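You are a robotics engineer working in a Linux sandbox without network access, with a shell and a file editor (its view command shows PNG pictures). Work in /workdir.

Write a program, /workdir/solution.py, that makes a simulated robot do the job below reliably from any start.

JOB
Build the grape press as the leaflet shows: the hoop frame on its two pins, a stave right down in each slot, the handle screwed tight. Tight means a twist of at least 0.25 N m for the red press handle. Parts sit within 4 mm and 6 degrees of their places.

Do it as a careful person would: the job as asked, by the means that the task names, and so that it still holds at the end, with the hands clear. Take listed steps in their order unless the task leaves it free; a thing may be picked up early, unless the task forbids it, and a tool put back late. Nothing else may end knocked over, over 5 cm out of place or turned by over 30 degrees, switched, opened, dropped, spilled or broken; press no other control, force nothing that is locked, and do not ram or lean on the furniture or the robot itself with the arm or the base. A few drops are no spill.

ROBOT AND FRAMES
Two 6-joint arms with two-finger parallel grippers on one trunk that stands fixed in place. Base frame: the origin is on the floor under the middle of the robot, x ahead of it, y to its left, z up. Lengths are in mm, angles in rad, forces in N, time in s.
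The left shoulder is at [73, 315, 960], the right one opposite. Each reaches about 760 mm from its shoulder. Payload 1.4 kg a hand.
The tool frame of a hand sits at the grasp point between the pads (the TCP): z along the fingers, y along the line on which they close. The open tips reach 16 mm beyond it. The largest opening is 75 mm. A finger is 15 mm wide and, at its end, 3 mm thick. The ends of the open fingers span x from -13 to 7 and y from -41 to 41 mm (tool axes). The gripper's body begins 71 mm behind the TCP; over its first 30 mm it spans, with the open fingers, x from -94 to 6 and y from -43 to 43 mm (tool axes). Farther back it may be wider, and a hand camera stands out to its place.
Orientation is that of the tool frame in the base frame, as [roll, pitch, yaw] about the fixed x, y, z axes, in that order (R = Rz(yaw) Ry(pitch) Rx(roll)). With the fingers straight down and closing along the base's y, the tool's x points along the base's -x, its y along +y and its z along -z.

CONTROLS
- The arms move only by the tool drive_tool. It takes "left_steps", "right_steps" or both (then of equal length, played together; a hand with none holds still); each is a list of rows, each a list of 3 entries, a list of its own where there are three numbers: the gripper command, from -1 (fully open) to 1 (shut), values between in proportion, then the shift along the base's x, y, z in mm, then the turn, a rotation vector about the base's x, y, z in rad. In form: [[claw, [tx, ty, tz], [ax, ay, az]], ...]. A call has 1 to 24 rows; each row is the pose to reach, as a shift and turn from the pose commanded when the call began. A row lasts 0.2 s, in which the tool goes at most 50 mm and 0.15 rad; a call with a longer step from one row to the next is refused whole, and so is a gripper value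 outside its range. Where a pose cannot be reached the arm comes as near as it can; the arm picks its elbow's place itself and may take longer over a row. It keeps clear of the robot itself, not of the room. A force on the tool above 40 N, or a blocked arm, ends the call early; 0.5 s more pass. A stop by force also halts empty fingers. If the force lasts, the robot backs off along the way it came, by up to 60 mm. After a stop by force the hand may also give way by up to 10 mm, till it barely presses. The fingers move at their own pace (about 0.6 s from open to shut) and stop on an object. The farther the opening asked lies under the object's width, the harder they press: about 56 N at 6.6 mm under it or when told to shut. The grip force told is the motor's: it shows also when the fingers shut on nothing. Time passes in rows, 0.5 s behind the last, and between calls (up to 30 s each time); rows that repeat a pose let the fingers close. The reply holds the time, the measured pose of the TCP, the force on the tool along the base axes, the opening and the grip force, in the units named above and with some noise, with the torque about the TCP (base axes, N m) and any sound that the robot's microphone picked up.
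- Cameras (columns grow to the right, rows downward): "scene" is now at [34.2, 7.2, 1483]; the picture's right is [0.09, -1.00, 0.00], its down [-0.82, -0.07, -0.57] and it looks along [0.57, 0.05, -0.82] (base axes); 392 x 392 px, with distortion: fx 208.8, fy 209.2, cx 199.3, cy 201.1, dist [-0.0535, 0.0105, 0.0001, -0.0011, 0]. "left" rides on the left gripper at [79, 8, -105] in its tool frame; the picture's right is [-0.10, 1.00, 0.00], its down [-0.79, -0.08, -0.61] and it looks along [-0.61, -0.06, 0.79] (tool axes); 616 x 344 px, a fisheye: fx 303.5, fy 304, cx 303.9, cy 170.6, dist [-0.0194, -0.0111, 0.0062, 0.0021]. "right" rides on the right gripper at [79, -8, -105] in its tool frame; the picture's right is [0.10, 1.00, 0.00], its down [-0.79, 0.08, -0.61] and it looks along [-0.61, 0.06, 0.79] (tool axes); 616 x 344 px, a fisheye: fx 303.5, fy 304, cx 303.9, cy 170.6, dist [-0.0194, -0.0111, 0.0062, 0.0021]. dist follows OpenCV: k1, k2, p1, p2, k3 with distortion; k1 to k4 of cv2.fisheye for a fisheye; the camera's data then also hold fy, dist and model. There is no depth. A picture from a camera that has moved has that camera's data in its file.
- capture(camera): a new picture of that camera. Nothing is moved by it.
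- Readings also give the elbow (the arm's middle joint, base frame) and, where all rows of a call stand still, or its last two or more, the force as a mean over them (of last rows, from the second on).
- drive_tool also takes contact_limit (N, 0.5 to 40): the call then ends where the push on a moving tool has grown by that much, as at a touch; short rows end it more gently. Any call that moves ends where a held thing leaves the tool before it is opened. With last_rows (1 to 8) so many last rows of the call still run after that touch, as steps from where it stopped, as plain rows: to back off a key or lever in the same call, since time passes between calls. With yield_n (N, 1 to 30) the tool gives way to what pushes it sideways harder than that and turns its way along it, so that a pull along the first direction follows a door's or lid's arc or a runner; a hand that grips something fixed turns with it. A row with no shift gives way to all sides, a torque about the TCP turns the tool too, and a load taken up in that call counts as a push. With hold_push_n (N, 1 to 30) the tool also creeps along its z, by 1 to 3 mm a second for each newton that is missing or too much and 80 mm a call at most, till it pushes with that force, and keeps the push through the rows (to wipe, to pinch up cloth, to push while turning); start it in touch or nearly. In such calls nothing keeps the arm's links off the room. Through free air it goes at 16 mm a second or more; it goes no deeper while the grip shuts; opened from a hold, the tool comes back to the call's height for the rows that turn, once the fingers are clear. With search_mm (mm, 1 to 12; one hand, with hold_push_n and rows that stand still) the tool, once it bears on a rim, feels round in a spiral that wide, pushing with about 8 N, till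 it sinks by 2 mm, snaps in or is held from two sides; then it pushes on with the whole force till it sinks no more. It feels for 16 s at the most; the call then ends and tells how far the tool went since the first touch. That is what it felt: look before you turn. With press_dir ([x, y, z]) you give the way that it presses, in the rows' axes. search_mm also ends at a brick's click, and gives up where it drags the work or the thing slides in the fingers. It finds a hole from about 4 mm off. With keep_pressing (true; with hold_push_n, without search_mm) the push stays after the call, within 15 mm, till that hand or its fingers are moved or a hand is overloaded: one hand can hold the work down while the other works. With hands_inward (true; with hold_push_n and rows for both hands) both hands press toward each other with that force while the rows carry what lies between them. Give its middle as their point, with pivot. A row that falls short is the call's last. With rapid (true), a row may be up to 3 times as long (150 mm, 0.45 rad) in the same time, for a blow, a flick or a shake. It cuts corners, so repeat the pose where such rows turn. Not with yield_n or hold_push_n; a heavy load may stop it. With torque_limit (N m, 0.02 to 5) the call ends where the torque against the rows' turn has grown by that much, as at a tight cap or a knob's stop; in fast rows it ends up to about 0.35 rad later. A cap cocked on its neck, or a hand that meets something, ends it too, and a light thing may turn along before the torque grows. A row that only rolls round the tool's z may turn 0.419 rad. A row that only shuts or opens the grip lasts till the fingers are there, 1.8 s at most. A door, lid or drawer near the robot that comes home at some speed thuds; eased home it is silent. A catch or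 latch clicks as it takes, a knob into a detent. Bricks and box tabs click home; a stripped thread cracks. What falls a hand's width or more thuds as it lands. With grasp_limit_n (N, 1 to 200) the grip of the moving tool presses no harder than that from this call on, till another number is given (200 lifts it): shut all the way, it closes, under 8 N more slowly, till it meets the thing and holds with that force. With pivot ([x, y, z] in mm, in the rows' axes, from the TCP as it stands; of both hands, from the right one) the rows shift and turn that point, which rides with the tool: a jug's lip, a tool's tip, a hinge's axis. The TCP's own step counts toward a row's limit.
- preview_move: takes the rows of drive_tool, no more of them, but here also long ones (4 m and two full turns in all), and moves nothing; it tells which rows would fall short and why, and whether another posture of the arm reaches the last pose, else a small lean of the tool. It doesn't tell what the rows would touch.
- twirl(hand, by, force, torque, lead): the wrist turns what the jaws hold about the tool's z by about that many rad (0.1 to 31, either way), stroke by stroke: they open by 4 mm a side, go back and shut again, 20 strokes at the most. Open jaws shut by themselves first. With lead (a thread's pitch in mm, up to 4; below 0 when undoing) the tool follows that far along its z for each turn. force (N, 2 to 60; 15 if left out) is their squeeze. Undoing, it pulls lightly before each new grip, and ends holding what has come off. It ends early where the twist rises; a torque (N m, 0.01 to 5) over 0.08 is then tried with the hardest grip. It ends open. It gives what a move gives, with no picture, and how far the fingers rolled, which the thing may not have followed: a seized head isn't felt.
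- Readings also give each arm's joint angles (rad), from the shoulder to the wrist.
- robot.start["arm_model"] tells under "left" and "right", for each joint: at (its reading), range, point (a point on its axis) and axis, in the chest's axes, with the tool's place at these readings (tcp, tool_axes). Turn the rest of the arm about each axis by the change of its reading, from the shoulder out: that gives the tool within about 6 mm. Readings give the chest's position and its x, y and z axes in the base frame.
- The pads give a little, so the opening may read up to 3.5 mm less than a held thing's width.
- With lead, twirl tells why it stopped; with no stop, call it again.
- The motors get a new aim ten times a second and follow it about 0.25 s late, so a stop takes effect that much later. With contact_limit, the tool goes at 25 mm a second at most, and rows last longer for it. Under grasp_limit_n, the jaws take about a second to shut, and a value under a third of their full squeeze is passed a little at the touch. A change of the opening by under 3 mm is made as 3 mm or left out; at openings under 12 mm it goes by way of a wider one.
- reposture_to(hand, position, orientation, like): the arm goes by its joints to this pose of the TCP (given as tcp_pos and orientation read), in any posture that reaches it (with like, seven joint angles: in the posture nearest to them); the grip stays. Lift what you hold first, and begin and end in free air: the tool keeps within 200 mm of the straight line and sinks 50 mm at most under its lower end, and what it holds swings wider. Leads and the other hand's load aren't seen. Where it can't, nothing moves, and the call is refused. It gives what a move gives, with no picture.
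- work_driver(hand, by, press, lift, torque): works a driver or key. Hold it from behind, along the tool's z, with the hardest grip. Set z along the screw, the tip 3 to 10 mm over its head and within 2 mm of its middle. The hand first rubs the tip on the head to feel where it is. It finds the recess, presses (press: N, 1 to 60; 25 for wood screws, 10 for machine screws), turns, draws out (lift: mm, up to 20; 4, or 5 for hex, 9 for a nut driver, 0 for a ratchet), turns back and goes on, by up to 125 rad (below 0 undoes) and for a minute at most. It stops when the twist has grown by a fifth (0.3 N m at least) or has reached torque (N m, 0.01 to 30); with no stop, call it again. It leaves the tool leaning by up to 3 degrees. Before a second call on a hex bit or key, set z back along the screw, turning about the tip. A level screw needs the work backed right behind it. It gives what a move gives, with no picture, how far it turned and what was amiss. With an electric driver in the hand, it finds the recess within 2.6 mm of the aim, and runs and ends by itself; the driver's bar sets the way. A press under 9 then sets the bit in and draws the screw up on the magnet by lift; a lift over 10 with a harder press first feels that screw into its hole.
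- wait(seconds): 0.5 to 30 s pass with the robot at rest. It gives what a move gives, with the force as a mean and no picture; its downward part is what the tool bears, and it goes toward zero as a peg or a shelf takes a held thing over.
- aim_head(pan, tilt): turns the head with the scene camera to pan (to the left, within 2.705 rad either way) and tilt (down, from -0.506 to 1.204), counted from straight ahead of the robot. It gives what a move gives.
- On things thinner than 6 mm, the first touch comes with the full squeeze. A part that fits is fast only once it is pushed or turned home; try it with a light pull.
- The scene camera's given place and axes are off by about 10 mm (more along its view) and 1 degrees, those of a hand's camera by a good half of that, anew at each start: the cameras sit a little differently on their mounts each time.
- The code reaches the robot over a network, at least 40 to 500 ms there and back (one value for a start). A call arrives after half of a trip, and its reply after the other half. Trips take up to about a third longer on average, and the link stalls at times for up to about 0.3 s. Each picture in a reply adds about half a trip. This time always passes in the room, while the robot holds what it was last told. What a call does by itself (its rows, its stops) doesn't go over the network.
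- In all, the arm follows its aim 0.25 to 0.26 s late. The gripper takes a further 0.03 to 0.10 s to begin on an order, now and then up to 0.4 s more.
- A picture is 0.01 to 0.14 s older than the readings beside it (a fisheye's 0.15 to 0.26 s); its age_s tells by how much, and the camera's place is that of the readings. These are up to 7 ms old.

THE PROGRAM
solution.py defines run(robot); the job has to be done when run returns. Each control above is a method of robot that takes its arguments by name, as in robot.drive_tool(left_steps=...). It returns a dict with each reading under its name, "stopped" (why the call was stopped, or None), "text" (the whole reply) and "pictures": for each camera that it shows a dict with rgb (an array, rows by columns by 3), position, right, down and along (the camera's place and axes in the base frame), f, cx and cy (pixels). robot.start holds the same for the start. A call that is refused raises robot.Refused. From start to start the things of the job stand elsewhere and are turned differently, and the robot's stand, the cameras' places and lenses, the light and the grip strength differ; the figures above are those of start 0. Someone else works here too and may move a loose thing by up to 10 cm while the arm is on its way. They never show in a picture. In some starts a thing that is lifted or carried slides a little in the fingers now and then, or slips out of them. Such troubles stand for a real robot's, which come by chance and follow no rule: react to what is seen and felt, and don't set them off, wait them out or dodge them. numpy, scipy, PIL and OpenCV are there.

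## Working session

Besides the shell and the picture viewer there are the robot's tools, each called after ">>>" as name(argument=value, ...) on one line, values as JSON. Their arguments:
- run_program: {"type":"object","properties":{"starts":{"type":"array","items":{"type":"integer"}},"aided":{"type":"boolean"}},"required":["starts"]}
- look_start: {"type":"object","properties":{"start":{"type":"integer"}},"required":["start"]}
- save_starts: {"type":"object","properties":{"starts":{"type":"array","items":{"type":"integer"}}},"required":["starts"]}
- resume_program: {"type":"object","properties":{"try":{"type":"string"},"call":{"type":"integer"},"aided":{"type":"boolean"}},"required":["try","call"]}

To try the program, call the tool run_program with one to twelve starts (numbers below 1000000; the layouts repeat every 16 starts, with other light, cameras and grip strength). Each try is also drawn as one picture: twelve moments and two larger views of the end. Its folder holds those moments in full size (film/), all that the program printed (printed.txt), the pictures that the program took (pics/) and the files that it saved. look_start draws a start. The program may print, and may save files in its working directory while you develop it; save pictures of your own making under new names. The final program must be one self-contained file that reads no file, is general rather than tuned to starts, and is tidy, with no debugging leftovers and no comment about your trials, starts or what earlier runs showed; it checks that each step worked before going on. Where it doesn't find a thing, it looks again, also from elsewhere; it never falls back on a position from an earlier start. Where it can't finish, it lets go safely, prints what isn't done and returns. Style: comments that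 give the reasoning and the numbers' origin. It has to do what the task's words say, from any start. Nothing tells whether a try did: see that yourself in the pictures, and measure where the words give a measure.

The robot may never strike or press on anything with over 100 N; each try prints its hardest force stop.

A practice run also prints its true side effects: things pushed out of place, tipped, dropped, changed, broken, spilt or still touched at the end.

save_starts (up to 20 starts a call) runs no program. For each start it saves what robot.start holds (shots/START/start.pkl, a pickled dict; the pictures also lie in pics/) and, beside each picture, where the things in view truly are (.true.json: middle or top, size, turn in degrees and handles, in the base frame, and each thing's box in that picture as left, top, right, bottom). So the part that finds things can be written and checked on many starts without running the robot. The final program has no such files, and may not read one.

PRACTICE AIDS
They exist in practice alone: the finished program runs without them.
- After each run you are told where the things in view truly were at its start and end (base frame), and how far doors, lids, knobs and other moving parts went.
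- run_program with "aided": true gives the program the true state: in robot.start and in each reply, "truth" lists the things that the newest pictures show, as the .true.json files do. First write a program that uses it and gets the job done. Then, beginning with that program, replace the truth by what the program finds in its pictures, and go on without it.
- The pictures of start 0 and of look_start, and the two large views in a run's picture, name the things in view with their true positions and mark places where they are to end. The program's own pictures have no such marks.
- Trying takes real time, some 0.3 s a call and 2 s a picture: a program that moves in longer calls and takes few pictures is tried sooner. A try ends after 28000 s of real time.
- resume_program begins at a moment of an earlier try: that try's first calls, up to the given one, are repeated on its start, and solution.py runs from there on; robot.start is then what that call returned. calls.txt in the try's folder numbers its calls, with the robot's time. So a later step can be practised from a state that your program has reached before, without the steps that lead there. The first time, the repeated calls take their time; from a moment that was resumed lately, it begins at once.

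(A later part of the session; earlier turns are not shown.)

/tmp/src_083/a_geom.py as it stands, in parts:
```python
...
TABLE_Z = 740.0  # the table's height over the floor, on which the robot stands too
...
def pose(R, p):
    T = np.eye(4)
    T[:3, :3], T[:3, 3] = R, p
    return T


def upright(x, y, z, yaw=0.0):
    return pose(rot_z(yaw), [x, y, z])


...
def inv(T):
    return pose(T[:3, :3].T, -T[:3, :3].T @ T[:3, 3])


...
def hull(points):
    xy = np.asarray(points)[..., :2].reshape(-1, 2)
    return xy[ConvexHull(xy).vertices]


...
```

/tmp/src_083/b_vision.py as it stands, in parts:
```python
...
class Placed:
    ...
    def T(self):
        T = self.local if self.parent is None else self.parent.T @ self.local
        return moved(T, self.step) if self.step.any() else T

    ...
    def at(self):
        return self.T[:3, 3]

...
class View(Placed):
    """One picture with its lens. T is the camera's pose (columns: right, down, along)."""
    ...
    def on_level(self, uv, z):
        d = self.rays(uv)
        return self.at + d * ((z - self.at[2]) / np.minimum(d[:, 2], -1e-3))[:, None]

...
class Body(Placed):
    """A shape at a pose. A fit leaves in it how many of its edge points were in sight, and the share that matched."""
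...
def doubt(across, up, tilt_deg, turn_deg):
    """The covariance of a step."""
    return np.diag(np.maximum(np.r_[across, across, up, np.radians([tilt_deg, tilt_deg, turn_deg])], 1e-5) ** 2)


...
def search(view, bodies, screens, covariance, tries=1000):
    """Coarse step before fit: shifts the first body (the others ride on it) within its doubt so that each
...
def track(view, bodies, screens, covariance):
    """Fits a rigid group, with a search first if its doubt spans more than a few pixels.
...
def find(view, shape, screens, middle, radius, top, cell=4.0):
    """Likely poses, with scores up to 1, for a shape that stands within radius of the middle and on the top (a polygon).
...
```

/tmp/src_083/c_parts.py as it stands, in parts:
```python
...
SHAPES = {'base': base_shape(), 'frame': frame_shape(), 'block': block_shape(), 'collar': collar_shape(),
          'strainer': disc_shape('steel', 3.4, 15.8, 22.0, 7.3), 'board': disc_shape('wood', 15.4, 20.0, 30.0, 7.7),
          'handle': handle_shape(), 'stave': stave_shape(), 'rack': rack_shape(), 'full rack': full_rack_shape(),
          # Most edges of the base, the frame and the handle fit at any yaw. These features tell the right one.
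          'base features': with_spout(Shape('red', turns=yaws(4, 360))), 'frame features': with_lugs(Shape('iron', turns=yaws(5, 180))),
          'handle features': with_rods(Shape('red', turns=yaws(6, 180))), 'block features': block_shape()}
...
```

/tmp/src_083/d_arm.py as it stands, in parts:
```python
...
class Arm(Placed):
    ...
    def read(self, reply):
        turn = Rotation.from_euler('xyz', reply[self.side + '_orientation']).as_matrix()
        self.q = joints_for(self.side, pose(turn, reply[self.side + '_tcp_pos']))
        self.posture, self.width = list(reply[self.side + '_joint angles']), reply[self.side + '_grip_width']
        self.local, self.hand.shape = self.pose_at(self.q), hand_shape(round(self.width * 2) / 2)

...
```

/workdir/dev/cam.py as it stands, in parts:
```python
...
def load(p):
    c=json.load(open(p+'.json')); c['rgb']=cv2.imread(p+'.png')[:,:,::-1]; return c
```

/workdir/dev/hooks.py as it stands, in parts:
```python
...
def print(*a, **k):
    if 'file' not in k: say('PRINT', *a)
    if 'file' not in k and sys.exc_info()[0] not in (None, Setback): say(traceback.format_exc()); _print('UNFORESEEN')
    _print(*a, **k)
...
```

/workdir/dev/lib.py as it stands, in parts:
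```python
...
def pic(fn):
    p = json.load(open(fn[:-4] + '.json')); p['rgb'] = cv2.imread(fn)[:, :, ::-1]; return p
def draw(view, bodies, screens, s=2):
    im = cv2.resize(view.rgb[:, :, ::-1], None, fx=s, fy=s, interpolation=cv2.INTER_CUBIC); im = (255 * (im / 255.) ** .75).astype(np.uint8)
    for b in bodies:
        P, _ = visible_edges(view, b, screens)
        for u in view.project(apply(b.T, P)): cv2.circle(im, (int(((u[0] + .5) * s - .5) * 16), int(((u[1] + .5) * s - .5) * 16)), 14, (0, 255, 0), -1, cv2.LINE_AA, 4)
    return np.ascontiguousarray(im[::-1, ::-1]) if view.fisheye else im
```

View /workdir/dev/m.png

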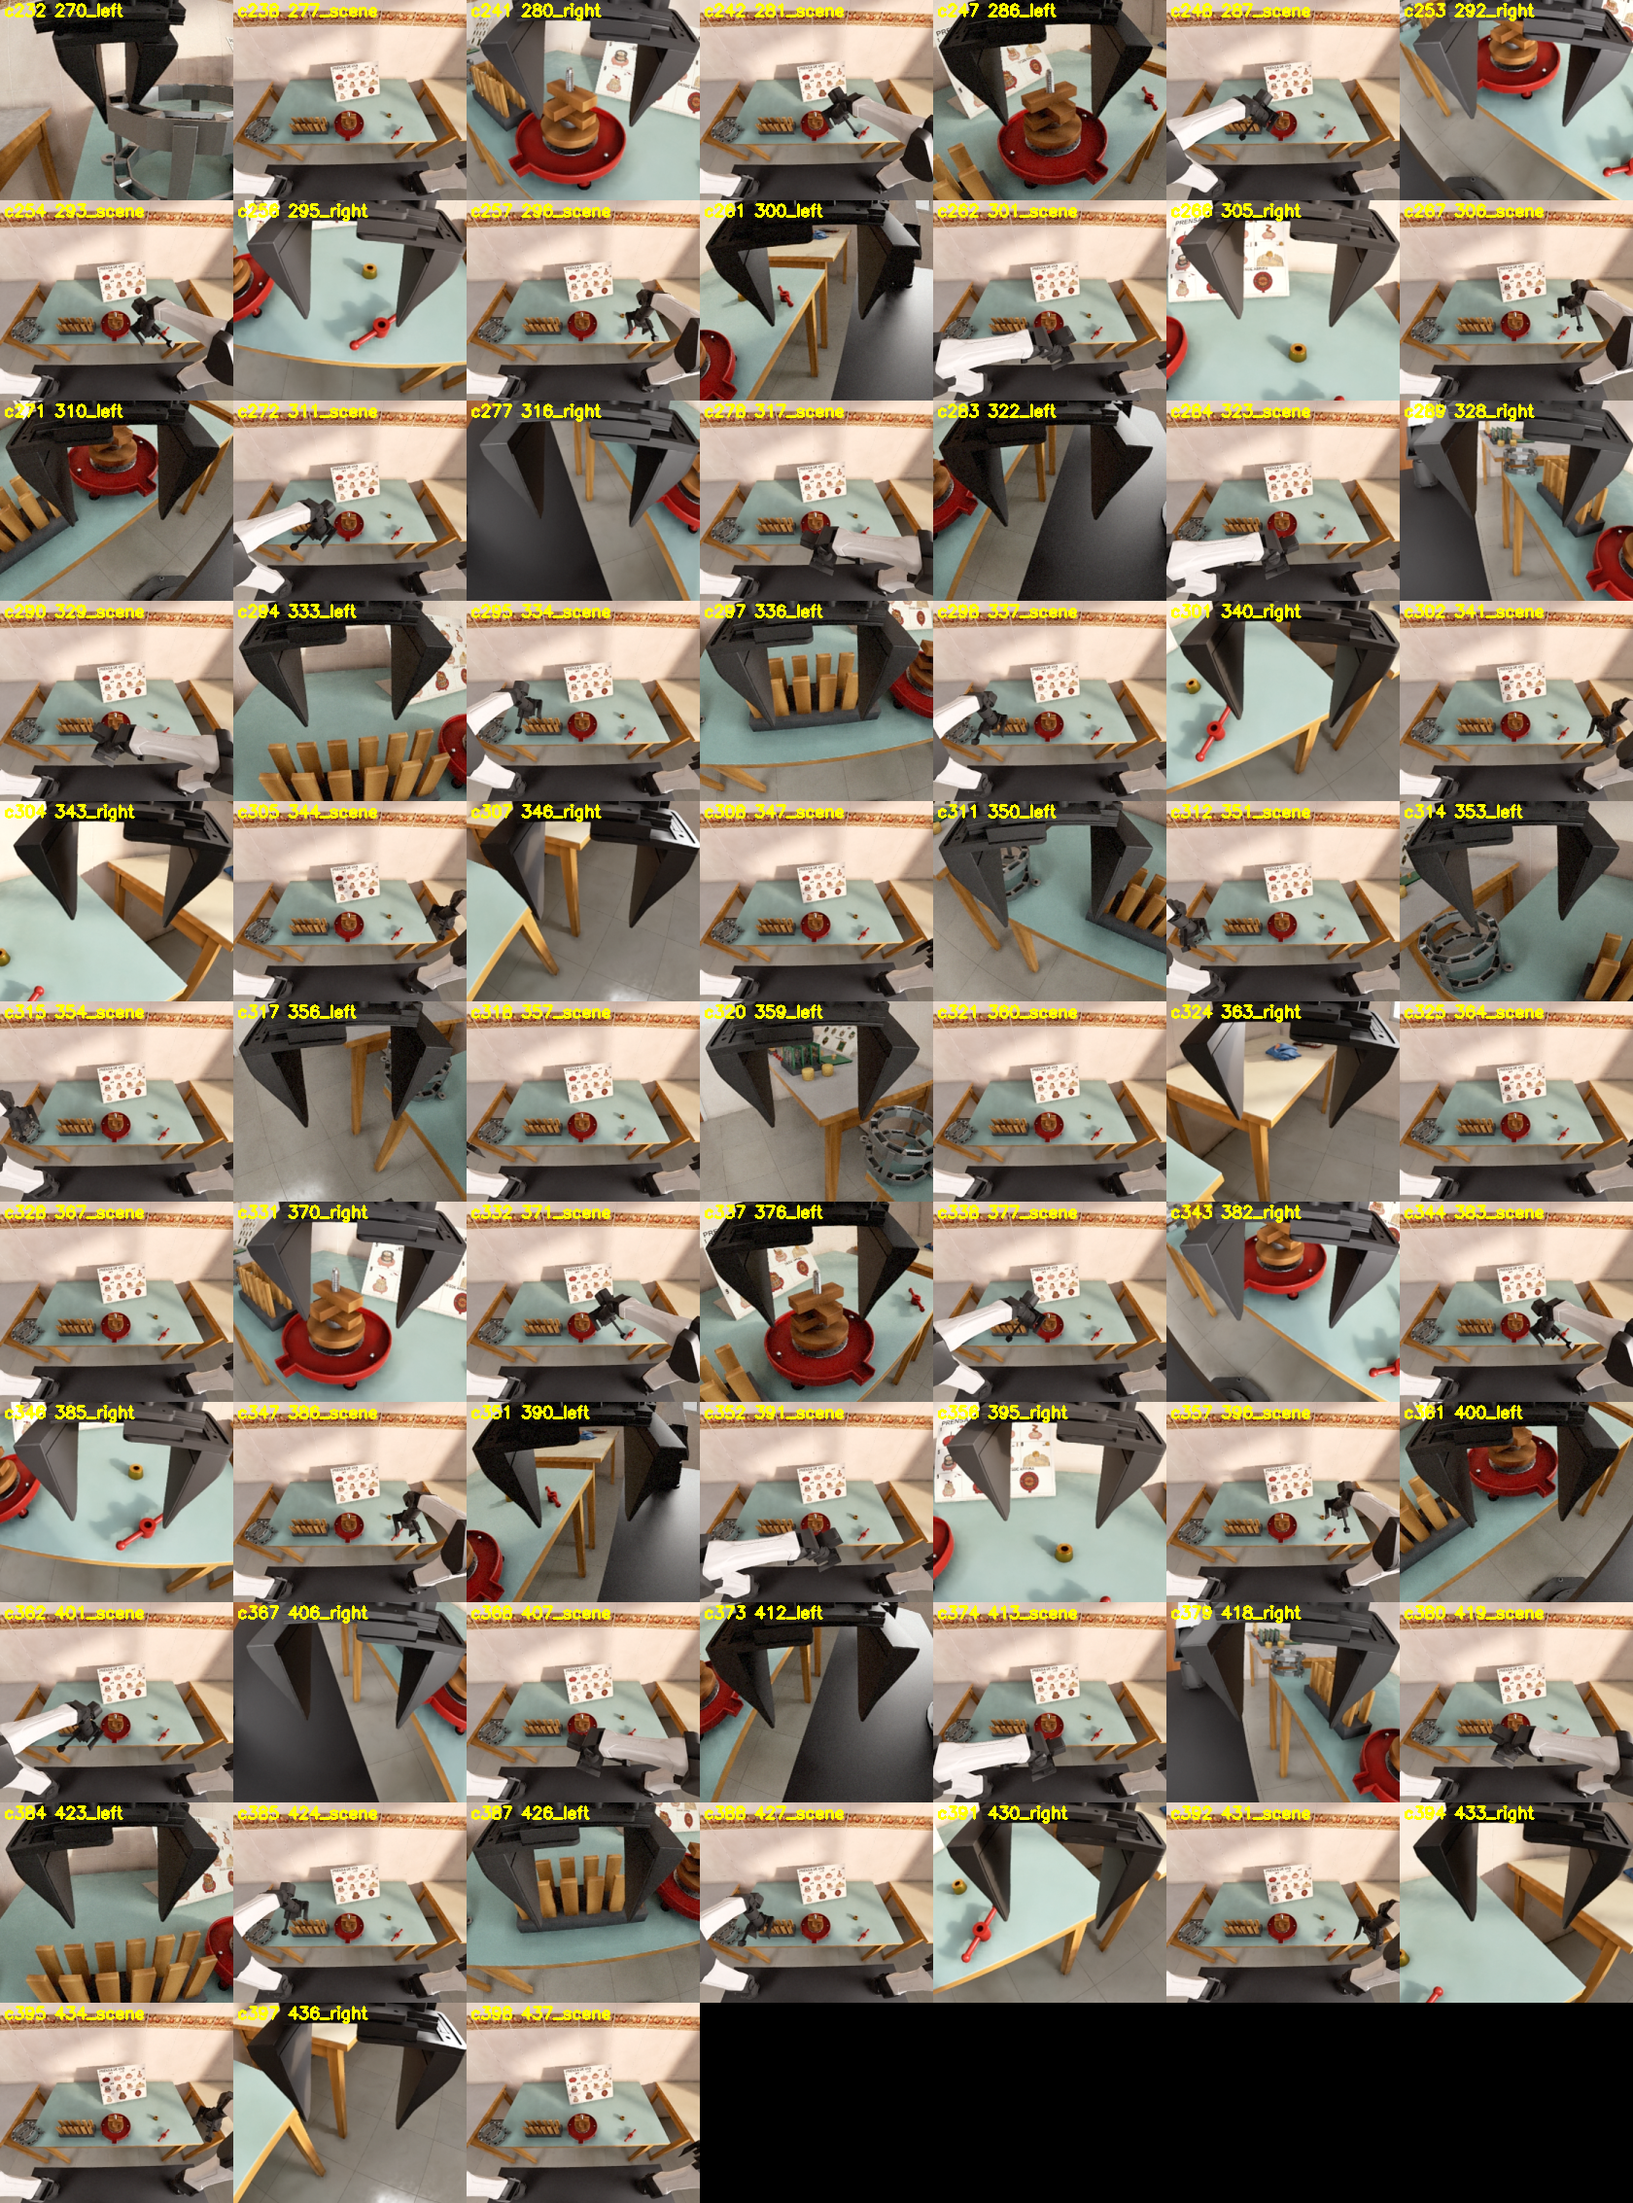

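```bash
cd /workdir && sed -n '/^class View/,/^class Shape/p' src/b_vision.py | head -120; sed -n '/^def find(/,$p' src/b_vision.py; cat dev/lib.py
```

```text
class View(Placed):
    """One picture with its lens. T is the camera's pose (columns: right, down, along)."""

    def __init__(self, pic, teal=None):
        self.rgb = np.ascontiguousarray(pic['rgb'])
        self.focal = np.array([pic['f'], pic.get('fy', pic['f'])], float)
        self.centre = np.array([pic['cx'], pic['cy']], float)
        self.dist = np.asarray(pic['dist'], float)
        self.fisheye = pic.get('model') == 'fisheye'
        u, _, vt = np.linalg.svd(np.c_[pic['right'], pic['down'], pic['along']])
        self.given = pose(u @ vt, pic['position'])
        self.place(self.given)
        # A root of the intensity shows the edges of the dark frame as well as those of pale wood.
        self.soft = cv2.GaussianBlur(self.rgb.astype(np.float32), (0, 0), 0.7)
        r, g, b = cv2.split(np.sqrt(self.soft + 12.0) * 20.0)
        tone = cv2.merge([(r + g + b) / 3.0, r - g, 0.6 * ((r + g) / 2.0 - b)])
        self.gx = cv2.Sobel(tone, cv2.CV_32F, 1, 0, ksize=3, scale=0.125)
        self.gy = cv2.Sobel(tone, cv2.CV_32F, 0, 1, ksize=3, scale=0.125)
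        logs = np.log(self.soft + 10.0)
        self.colour = np.dstack([logs[..., 0] - logs[..., 1], logs[..., 1] - logs[..., 2], self.soft[..., 1]])
        self.teal = self.table_colour(teal)
        self.stuff = self.stuff_maps()

    def table_colour(self, known):
        """The table top's (log red/green, log green/blue, green): the white balance for all else."""
        colour = self.colour[4::6, 4::6].reshape(-1, 3)
        colour = colour[colour[:, 2] > 70.0]
        # Nothing else in the room is nearly as poor in red as the table top.
        limit = np.percentile(colour[:, 0], 3) + 0.06 if known is None else known[0] + 0.04
        top = colour[colour[:, 0] < limit]
        if len(top) < 60:
            return known if known is not None else np.array([-0.17, 0.07, 160.0])
        return np.median(top, 0) if known is None else np.r_[known[:2], np.median(top[:, 2])]

    def stuff_maps(self):
        """For each material, how much each pixel looks like it (0 to 1).

        Against the table, the two log ratios rise by about (0.6, 0.55) on wood, (1.4, 0) on red paint,
        (0.4, 1) on brass and (0.3, 0.1) on bare steel; the dark parts are less than half as bright."""
        bright = self.colour[..., 2] / self.teal[2]
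        # Sunlight bleaches the top: where it is 1.5 times as bright, its first ratio is 0.15 higher.
        warm = self.colour[..., 0] - self.teal[0] - 0.15 * ramp(bright, 1.0, 1.5)
        yellow = self.colour[..., 1] - self.teal[1]
        red = ramp(warm - yellow, 0.35, 0.75) * ramp(warm, 0.4, 0.8)
        wood = ramp(warm + yellow, 0.4, 0.75) * ramp(yellow, 0.12, 0.3) * (1 - red)
        plain = (1 - red) * (1 - wood)
        grey = ramp(warm, 0.08, 0.22)
        maps = {'red': red, 'wood': wood, 'brass': wood * ramp(yellow - warm, -0.3, 0.1),
                'steel': grey * plain * ramp(bright, 0.15, 0.35) * ramp(bright, 1.4, 1.1),
                'iron': np.maximum(ramp(bright, 0.55, 0.35), ramp(warm, 0.04, 0.14) * ramp(bright, 1.0, 0.75)) * plain,
                'black': ramp(bright, 0.7, 0.4) * plain, 'table': (1 - grey) * ramp(bright, 0.3, 0.5),
                'teal': ramp(self.colour[..., 0] - self.teal[0], 0.14, 0.06) * ramp(bright, 0.3, 0.5)}
        return {name: m.astype(np.float32) for name, m in maps.items()}

    def lens(self, X):
        """Pixels of points given in the camera's own axes."""
        k = self.dist
        if self.fisheye:
            r = np.hypot(X[..., 0], X[..., 1]) + 1e-9
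            t = np.minimum(np.arctan2(r, X[..., 2]), 1.5)
            t2 = t * t
            xy = X[..., :2] * (t * (1 + t2 * (k[0] + t2 * (k[1] + t2 * (k[2] + t2 * k[3])))) / r)[..., None]
        else:
            z = np.maximum(X[..., 2], 1.0)
            a, b = X[..., 0] / z, X[..., 1] / z
            r2 = a * a + b * b
            g = 1 + r2 * (k[0] + r2 * (k[1] + r2 * k[4]))
            xy = np.stack([a * g + 2 * k[2] * a * b + k[3] * (r2 + 2 * a * a),
                           b * g + k[2] * (r2 + 2 * b * b) + 2 * k[3] * a * b], -1)
        return xy * self.focal + self.centre

    def project(self, P):
        return self.lens(apply(inv(self.T), P))

    def rays(self, uv):
        """Unit directions, in the base frame, of the given pixels."""
        K = np.array([[self.focal[0], 0, self.centre[0]], [0, self.focal[1], self.centre[1]], [0, 0, 1]])
        uv = np.asarray(uv, float).reshape(-1, 1, 2)
        xy = (cv2.fisheye.undistortPoints if self.fisheye else cv2.undistortPoints)(uv, K, self.dist)
        return unit(np.c_[xy.reshape(-1, 2), np.ones(len(uv))]) @ self.T[:3, :3].T

    def on_level(self, uv, z):
        d = self.rays(uv)
        return self.at + d * ((z - self.at[2]) / np.minimum(d[:, 2], -1e-3))[:, None]

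    def inside(self, uv, margin=3.0):
        h, w = self.rgb.shape[:2]
        ok = (uv[..., 0] > margin) & (uv[..., 0] < w - 1 - margin) & (uv[..., 1] > margin) & (uv[..., 1] < h - 1 - margin)
        if self.fisheye:  # the lens's circle ends a little over 310 px from the centre
            ok &= np.linalg.norm(uv - self.centre, axis=-1) < 300.0
        return ok

    def edge_strength(self, uv, normal):
        """Change of tone across the normals at the pixels, less a share of the change along them."""
        gx, gy = lookup(self.gx, uv), lookup(self.gy, uv)
        nx, ny = normal[..., :1], normal[..., 1:]
        across = np.linalg.norm(gx * nx + gy * ny, axis=-1)
        along = np.linalg.norm(gy * nx - gx * ny, axis=-1)
        return np.maximum(across - 0.7 * along, 0.0)


def lookup(image, uv):
    """Interpolated values of an image at an array of pixels."""
    flat = np.asarray(uv, np.float32).reshape(-1, 2)
    n = len(flat)
    grid = np.zeros((n // 1024 + 1, 1024, 2), np.float32)  # remap takes only a 2D map of bounded size
    grid.reshape(-1, 2)[:n] = flat
    out = cv2.remap(image, grid, None, cv2.INTER_LINEAR, borderMode=cv2.BORDER_REPLICATE)
    return out.reshape((-1,) + image.shape[2:])[:n].reshape(uv.shape[:-1] + image.shape[2:])


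class Shape:
def find(view, shape, screens, middle, radius, top, cell=4.0):
    """Likely poses, with scores up to 1, for a shape that stands within radius of the middle and on the top (a polygon).

    Seen on its levels, the picture shows its material over its footprint and the table around that."""
    size = np.abs(shape.box[:, :2]).max() * 1.2 + 18.0
    k, n = int(size / cell), int((radius + size) / cell)
    X, Y = np.meshgrid(middle[0] + cell * np.arange(-n, n + 1), middle[1] + cell * np.arange(-n, n + 1))
    covered = np.zeros(view.rgb.shape[:2], np.uint8)
    for screen in screens:
        for polygon in screen.outline(view):
            cv2.fillConvexPoly(covered, polygon, 1)
    free = 1.0 - cv2.dilate(covered, np.ones((3, 3))).astype(np.float32)
    layers = np.dstack([free, view.stuff[shape.stuff], 1.0 - view.stuff['table']])
    pixels = [view.project(np.dstack([X, Y, np.full(X.shape, TABLE_Z + z)])) for z in shape.levels]
    levels = np.min([lookup(layers, uv) * view.inside(uv)[..., None] for uv in pixels], 0)
    sight, own, strange = (np.ascontiguousarray(levels[..., 0] * layer) for layer in (1.0, levels[..., 1], levels[..., 2]))
    wrong = own if shape.crowded else (2 * own + strange) / 3
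    patch = np.stack(np.meshgrid(*[cell * np.arange(-k, k + 1)] * 2, [shape.levels[0]]), -1).reshape(-1, 3)
    allowed = (np.hypot(X - middle[0], Y - middle[1]) <= radius) & (depth_in(top, np.dstack([X, Y])) > 5.0)
    scores = []
    for yaw in shape.turns:
        outside = shape.distance(patch @ rot_z(yaw)).reshape(2 * k + 1, 2 * k + 1)
        inner, ring = (mask.astype(np.float32) / mask.sum() for mask in (outside < 0.0, (outside > 4.0) & (outside < 14.0)))
        seen, good, ring_seen, bad = (cv2.filter2D(layer, -1, mask) for layer, mask in
                                      ((sight, inner), (own, inner), (sight, ring), (wrong, ring)))
        scores.append((good / (0.8 * seen + 0.2) - bad / (0.8 * ring_seen + 0.2)) * (allowed & (seen > 0.35)))
    score, turn = np.max(scores, 0), np.argmax(scores, 0)
    likely = []
    while len(likely) < 3 and score.max() > max(0.15, 0.6 * likely[0][0] if likely else 0.0):
        i = np.unravel_index(np.argmax(score), score.shape)
        likely.append((float(score[i]), upright(X[i], Y[i], TABLE_Z, shape.turns[turn[i]])))
        score[np.hypot(X - X[i], Y - Y[i]) < 22.0] = 0.0
    return likely
import glob, json, pickle, os, sys, re
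exec(''.join(open(f).read() for f in sorted(glob.glob('/workdir/src/*.py'))))
np.set_printoptions(precision=2, suppress=True, linewidth=200)
def pic(fn):
    p = json.load(open(fn[:-4] + '.json')); p['rgb'] = cv2.imread(fn)[:, :, ::-1]; return p
def draw(view, bodies, screens, s=2):
    im = cv2.resize(view.rgb[:, :, ::-1], None, fx=s, fy=s, interpolation=cv2.INTER_CUBIC); im = (255 * (im / 255.) ** .75).astype(np.uint8)
    for b in bodies:
        P, _ = visible_edges(view, b, screens)
        for u in view.project(apply(b.T, P)): cv2.circle(im, (int(((u[0] + .5) * s - .5) * 16), int(((u[1] + .5) * s - .5) * 16)), 14, (0, 255, 0), -1, cv2.LINE_AA, 4)
    return np.ascontiguousarray(im[::-1, ::-1]) if view.fisheye else im
```

```bash
cd /workdir && python dev/pv.py 087_start314 185 240 1 0.6 7
```

```text
345 345
```

View /workdir/dev/m.png

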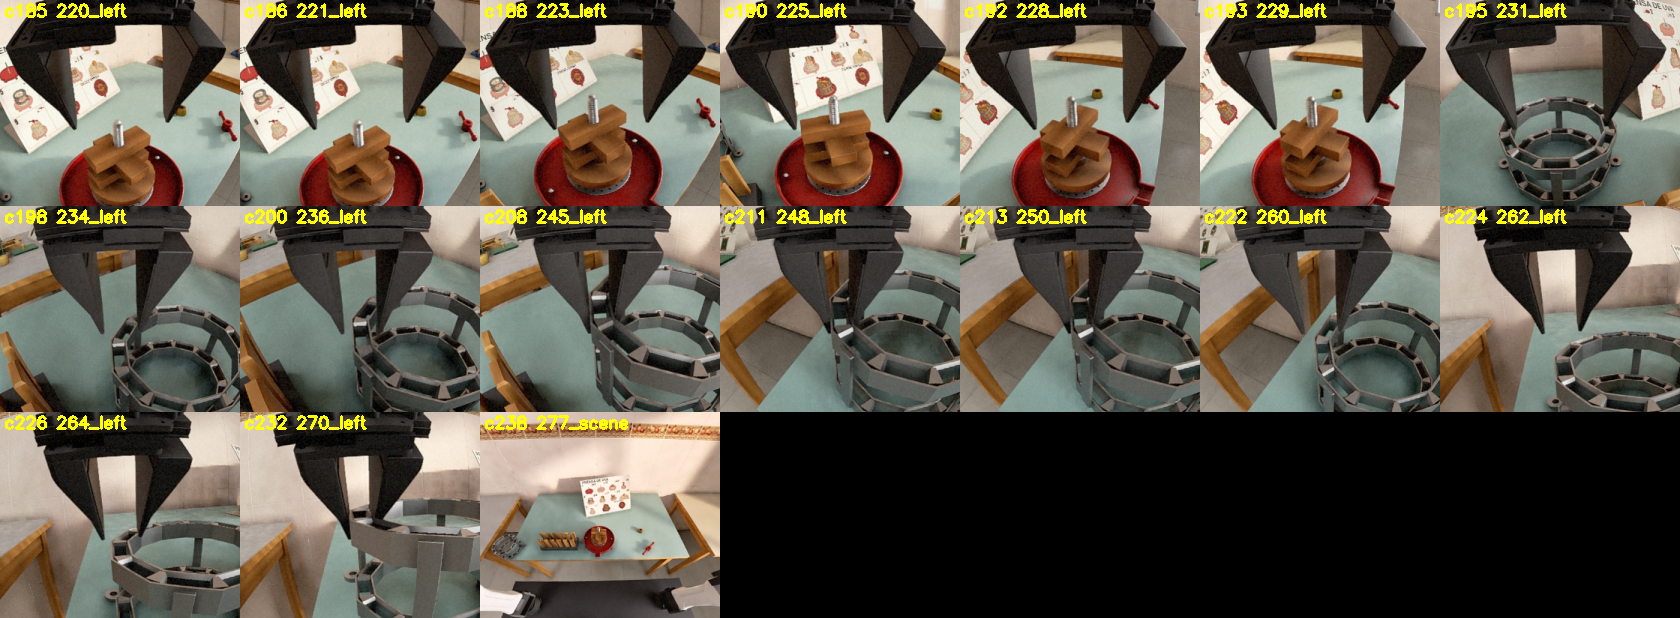

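```bash
cd /workdir && grep -n "'frame'" src/c_parts.py | cut -c1-220; sed -n '/^class Shape/,/^class Body/p' src/b_vision.py | head -40; cat > /tmp/t314.py <<'E'
exec(open('/workdir/dev/lib.py').read())
r='/workdir/runs/087_start314/pics/'
v0=View(pic(sorted(glob.glob(r+'0*_scene.png'))[1]))
def outline(view):
    out={}
    for stuff in ('table','teal'):
        plain = cv2.morphologyEx((view.stuff[stuff] > 0.6).astype(np.uint8), cv2.MORPH_OPEN, np.ones((3, 3)))
        labels = cv2.connectedComponents(cv2.dilate(plain, np.ones((2, 2))))[1] * plain
        top = np.argmax(np.bincount(labels.ravel(), (view.stuff['teal'] * plain).ravel()))
        out[stuff]=view.on_level(hull(np.argwhere(labels == top)[:, ::-1]),TABLE_Z)
    return out
top=outline(v0); print(top['table'][:,:2].round().tolist())
tl=View(pic(r+'231_left.png')).teal
for n,teal in (('277_scene',v0.teal),('353_left',tl),('359_left',tl)):
    v=View(pic(r+n+'.png'),teal)
    for mid,rad in (((458,-4),640),((458,-4),800),((399,636),60)):
        res=find(v,SHAPES['frame'],[],np.array([*mid,740.]),rad,top['table'])
        print(n,rad,[(round(s,2),T[:2,3].round().tolist()) for s,T in res])
    for dx,dy in ((0,0),(15,10),(-10,-15)):
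        b=Body('frame',SHAPES['frame'],upright(399+dx,636+dy,740,np.radians(-72)))
        search(v,[b],[b],doubt(16.0, 1.5, 0.4, 8.0)); m=track(v,[b],[b],doubt(9.0, 1.5, 0.4, 7.0)/9)[0]
        print('   edges',round(m,2),b.at.round())
    cv2.imwrite(f'/tmp/{n}.png',np.hstack([draw(v,[b],[b],1),cv2.cvtColor((v.stuff['iron']*255).astype(np.uint8)[::-1,::-1] if v.fisheye else (v.stuff['iron']*255).astype(np.uint8),cv2.COLOR_GRAY2BGR)]))
a=cv2.imread('/tmp/277_scene.png');b=cv2.imread('/tmp/353_left.png')
cv2.imwrite('/workdir/dev/m.png',np.vstack([cv2.resize(a,None,fx=1232/784,fy=1232/784)[200:480,:1232],b]))
E
python /tmp/t314.py
```

```text
16:WEIGHTS = {'strainer': 1.0, 'board': 1.3, 'block': 0.4, 'frame': 4.0, 'stave': 0.2, 'collar': 1.4, 'handle': 1.2}
154:SHAPES = {'base': base_shape(), 'frame': frame_shape(), 'block': block_shape(), 'collar': collar_shape(),
class Shape:
    """A part as the camera sees it: sharp edges, outlines of round stretches, and convex solids that hide."""
    SPACING = 3.0  # mm between the points that stand for an edge
    PLANES = 12    # faces of each solid; fewer are padded

    def __init__(self, stuff, levels=None, turns=(0.0,), crowded=False):
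        """For find: two heights at which the footprint shows, the yaws to try, and whether it stands among others."""
        self.stuff, self.levels, self.turns, self.crowded = stuff, levels, turns, crowded
        self.points, self.tangents = np.zeros((0, 3)), np.zeros((0, 3))
        self.rounds, self.balls = [], []
        self.solids, self.corners = np.zeros((0, self.PLANES + 2, 4)), []

    def line(self, a, b):
        a, b = np.asarray(a, float), np.asarray(b, float)
        n = max(1, int(np.linalg.norm(b - a) / self.SPACING + 0.37))
        self.points = np.r_[self.points, a + (b - a) * ((np.arange(n) + 0.5) / n)[:, None]]
        self.tangents = np.r_[self.tangents, np.tile(unit(b - a), (n, 1))]

    def loop(self, corners):
        for a, b in zip(corners, np.roll(corners, -1, 0)):
            self.line(a, b)

    def circle(self, r, z, at=(0.0, 0.0), start=0.0, end=2 * np.pi):
        n = max(10, int((end - start) * r / self.SPACING + 0.37))
        a = start + (np.arange(n) + 0.5) * (end - start) / n
        self.points = np.r_[self.points, np.c_[at[0] + r * np.cos(a), at[1] + r * np.sin(a), np.full(n, z)]]
        self.tangents = np.r_[self.tangents, np.c_[-np.sin(a), np.cos(a), np.zeros(n)]]

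    def solid(self, corners):
        self.corners.append(np.asarray(corners, float))
        self.box = np.array([extreme(np.concatenate(self.corners), 0) for extreme in (np.min, np.max)])
        planes = ConvexHull(self.corners[-1]).equations
        planes = planes[np.unique(np.round(planes * [50, 50, 50, 1] + 0.123), axis=0, return_index=True)[1]]
        self.solids = np.r_[self.solids, np.resize(planes, (1, self.PLANES + 2, 4))]

    def prism(self, outline, z0, z1, edges=True):
        low, high = (np.c_[outline, np.full(len(outline), z)] for z in (z0, z1))
        self.solid(np.r_[low, high])
        if edges:
            self.loop(low)
[[2861.0, -2314.0], [2737.0, -2250.0], [2620.0, -2176.0], [313.0, -617.0], [309.0, -606.0], [308.0, -507.0], [308.0, -384.0], [312.0, 81.0], [315.0, 659.0], [328.0, 665.0], [449.0, 667.0], [791.0, 660.0], [978.0, 653.0], [998.0, 646.0], [2807.0, -578.0], [2850.0, -625.0], [2895.0, -699.0], [2923.0, -1164.0], [2913.0, -1547.0]]
277_scene 640 [(0.34, [362.0, 600.0])]
277_scene 800 [(0.34, [362.0, 600.0]), (0.3, [394.0, 652.0])]
277_scene 60 [(0.34, [363.0, 600.0]), (0.3, [391.0, 652.0])]
   edges 0.69 [390. 647. 740.]
   edges 0.66 [394. 649. 740.]
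   edges 0.64 [388. 644. 741.]
353_left 640 [(0.29, [406.0, 628.0]), (0.24, [614.0, 144.0]), (0.18, [590.0, 136.0])]
353_left 800 [(0.29, [406.0, 628.0]), (0.24, [614.0, 144.0]), (0.18, [590.0, 136.0])]
353_left 60 [(0.28, [407.0, 628.0])]
   edges 0.38 [405. 630. 740.]
   edges 0.37 [406. 631. 739.]
   edges 0.37 [404. 629. 740.]
359_left 640 [(0.26, [386.0, 624.0]), (0.25, [354.0, 608.0]), (0.19, [330.0, 616.0])]
359_left 800 [(0.26, [386.0, 624.0]), (0.25, [354.0, 608.0]), (0.19, [330.0, 616.0])]
359_left 60 [(0.26, [387.0, 624.0]), (0.25, [351.0, 608.0])]
   edges 0.4 [394. 624. 740.]
   edges 0.37 [395. 625. 739.]
   edges 0.38 [393. 623. 740.]
```

View /workdir/dev/m.png

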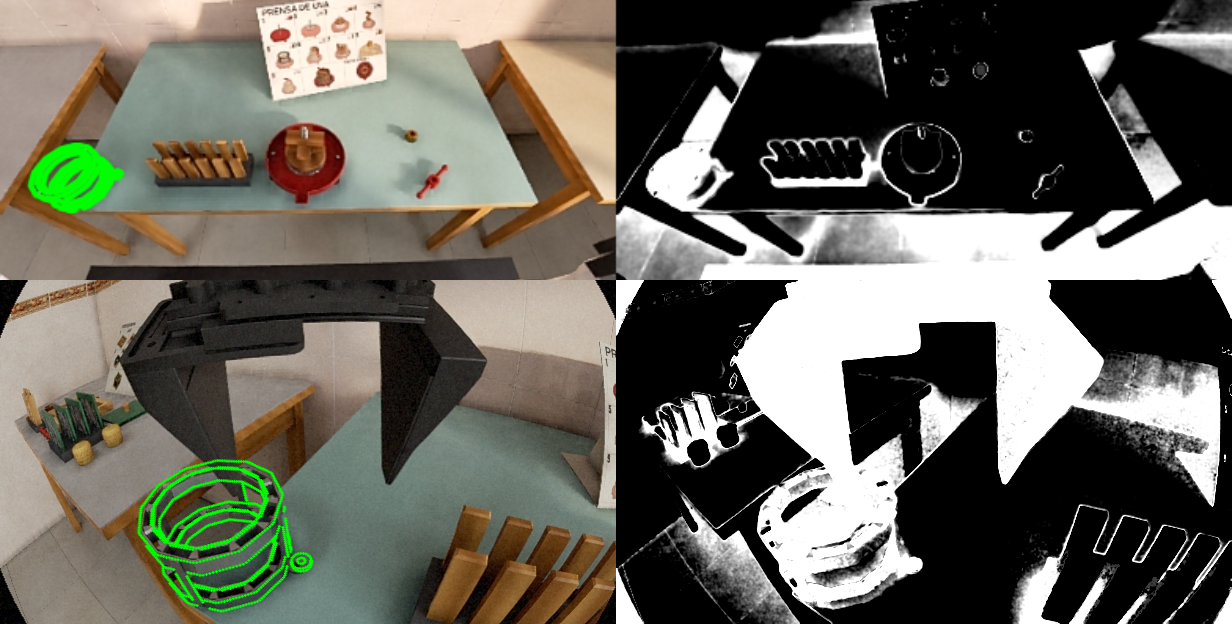

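```bash
cd /workdir; python dev/pv.py 087_start321 440 560 1 0.62 7
```

```text
166 166
```

View /workdir/dev/m.png

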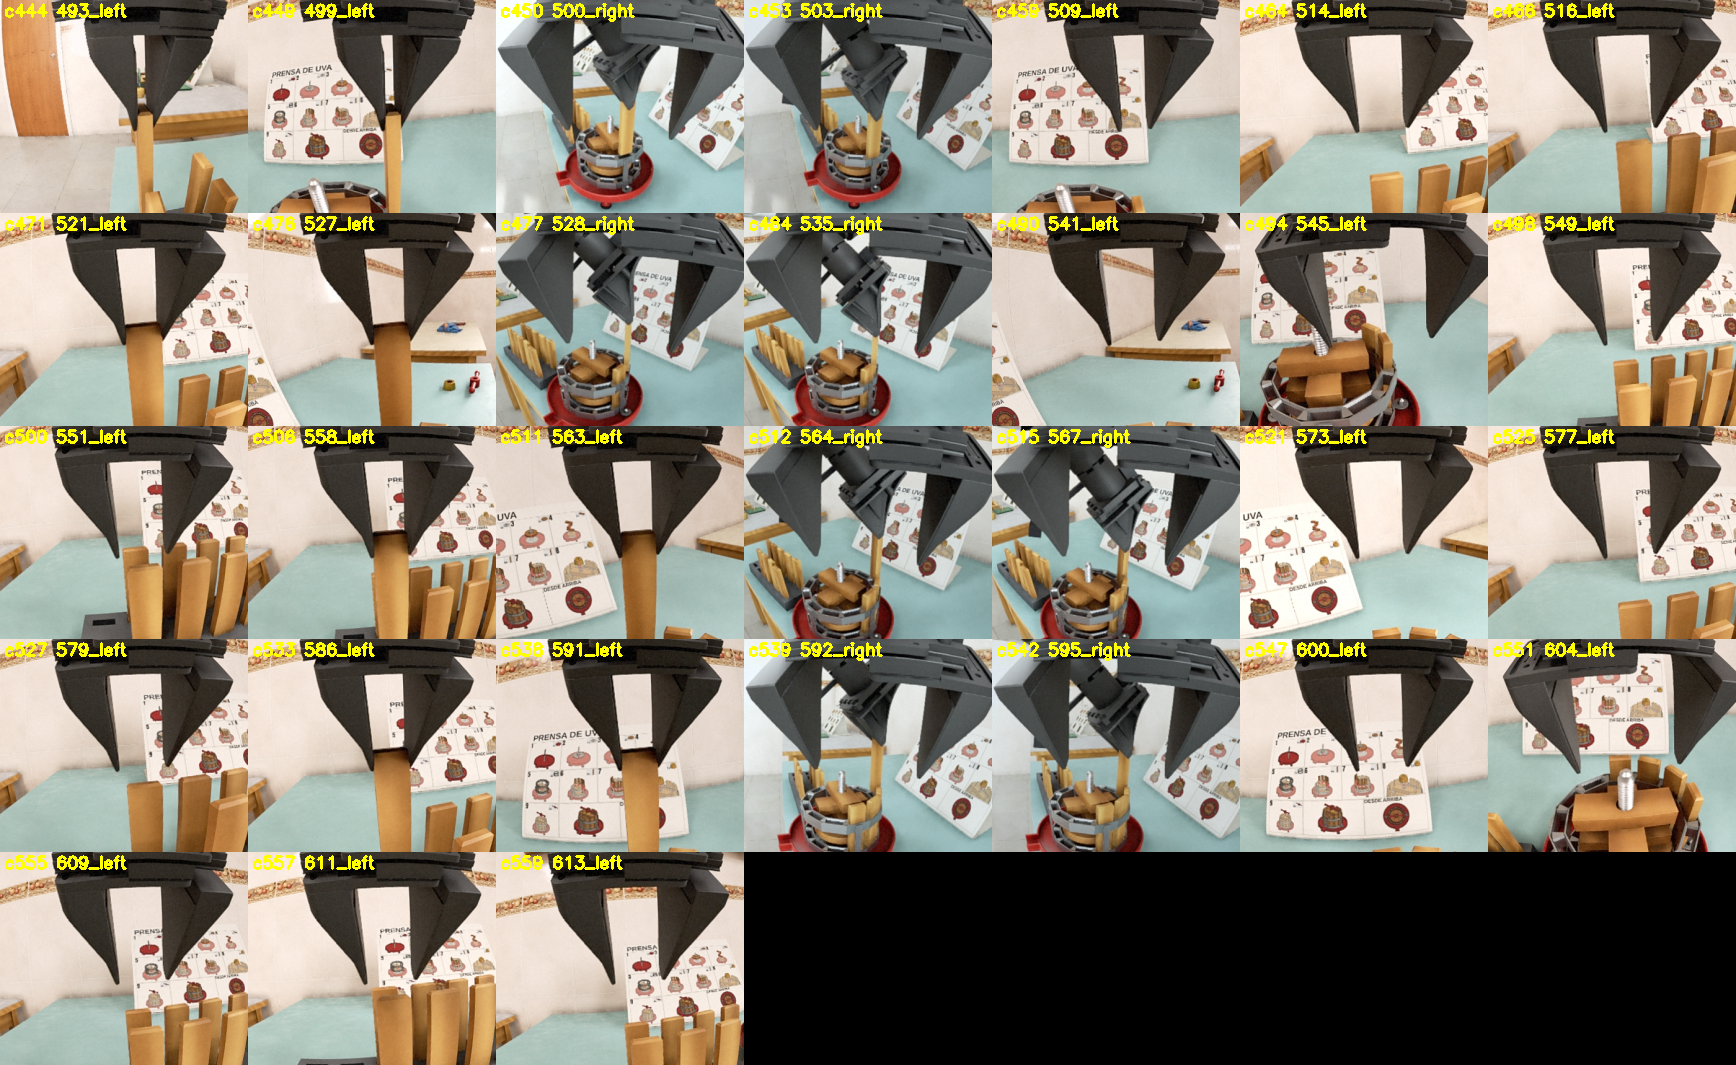

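```bash
cd /workdir && python dev/pv.py 087_start321 552 673 1 0.62 7; python - <<'E'
exec(open('/workdir/dev/lib.py').read())
def mount(name):
    s=1 if name=='left' else -1
    R=np.c_[[-0.10*s,1,0],[-0.79,-0.08*s,-0.61],[-0.61,-0.06*s,0.79]]; u,_,vt=np.linalg.svd(R); return pose(u@vt,[79,8*s,-105])
for f in sorted(glob.glob('/workdir/runs/087_start321/pics/*_left.png')):
    n=int(f.split('/')[-1][:3])
    if n>=549:
        p=json.load(open(f[:-4]+'.json'))
        u,_,vt=np.linalg.svd(np.c_[p['right'],p['down'],p['along']])
        T=pose(u@vt,p['position'])@inv(mount('left'))
        print(n,T[:3,3].round(),T[:3,2].round(2),end=' | ')
E
```

```text
166 166
549 [463. 456. 923.] [ 0.68  0.12 -0.72] | 551 [462. 456. 894.] [ 0.68  0.1  -0.72] | 558 [460. 456. 924.] [ 0.68  0.09 -0.73] | 563 [593.  87. 993.] [ 0.64 -0.29 -0.71] | 573 [593.  90. 994.] [ 0.64 -0.28 -0.72] | 577 [514. 458. 925.] [ 0.75  0.12 -0.65] | 579 [514. 459. 896.] [ 0.75  0.09 -0.66] | 586 [513. 459. 924.] [ 0.75  0.08 -0.66] | 591 [599. 119. 996.] [ 0.78  0.05 -0.63] | 600 [598. 119. 996.] [ 0.77  0.05 -0.64] | 604 [533. 112. 952.] [ 0.44  0.05 -0.9 ] | 609 [464. 411. 923.] [ 0.8   0.11 -0.59] | 611 [460. 413. 897.] [ 0.82  0.09 -0.56] | 613 [450. 416. 936.] [ 0.85  0.08 -0.52] | 615 [443. 418. 904.] [ 0.87  0.06 -0.5 ] | 626 [437. 419. 933.] [ 0.88  0.04 -0.47] | 628 [435. 423. 903.] [ 0.89  0.03 -0.46] | 640 [434. 411. 932.] [ 0.21  0.74 -0.64] | 641 [434. 411. 932.] [ 0.21  0.74 -0.64] | 643 [397. 407. 939.] [ 0.22  0.12 -0.97] | 645 [406. 389. 939.] [ 0.19  0.19 -0.96] | 647 [395. 429. 939.] [ 0.22  0.05 -0.97] | 652 [ 410.  376. 1005.] [ 0.23  0.1  -0.97] | 655 [465. 411. 926.] [ 0.8   0.11 -0.58] | 657 [462. 413. 897.] [ 0.82  0.1  -0.57] | 659 [449. 415. 934.] [ 0.84  0.08 -0.53] | 661 [444.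 418. 904.] [ 0.87  0.06 -0.49] | 672 [437. 419. 933.] [ 0.89  0.04 -0.46] | 674 [431. 422. 906.] [ 0.9   0.02 -0.43] | 685 [425. 424. 931.] [ 0.91 -0.   -0.41] | 687 [421. 426. 905.] [ 0.92 -0.02 -0.4 ] | 699 [423. 417. 930.] [ 0.27  0.73 -0.63] | 700 [423. 417. 930.] [ 0.27  0.73 -0.63] | 702 [391. 411. 938.] [ 0.22  0.12 -0.97] | 704 [400. 392. 937.] [ 0.18  0.19 -0.97] | 706 [390. 432. 937.] [ 0.22  0.06 -0.97] | 711 [ 410.  376. 1004.] [ 0.23  0.1  -0.97] | 714 [465. 411. 925.] [ 0.8   0.11 -0.59] | 716 [462. 414. 898.] [ 0.82  0.09 -0.57] | 718 [449. 416. 937.] [ 0.85  0.08 -0.52] | 720 [442. 417. 904.] [ 0.87  0.05 -0.49] | 
```

View /workdir/dev/m.png

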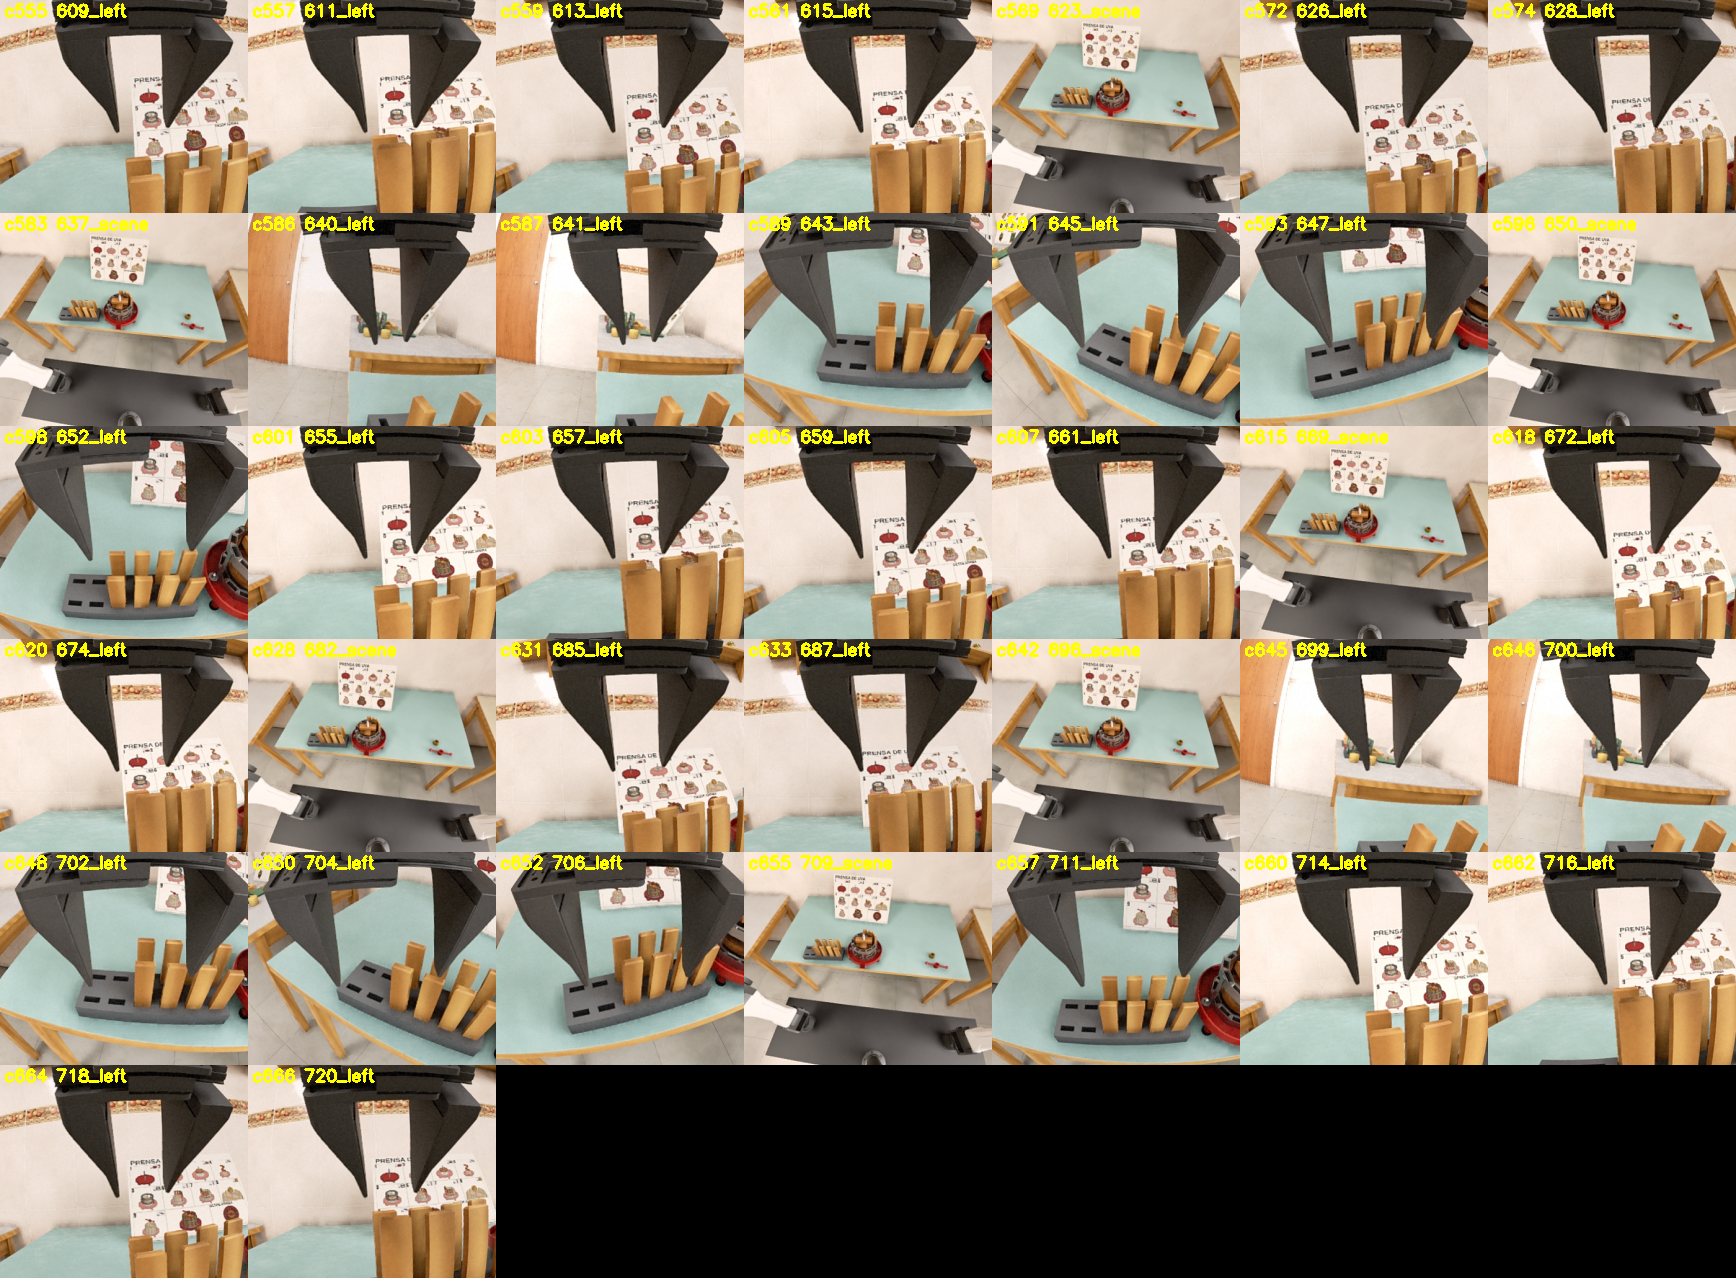

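```bash
cd /workdir; python dev/pv.py 087_start320 600 900 3 0.55 8
```

```text
800 800
```

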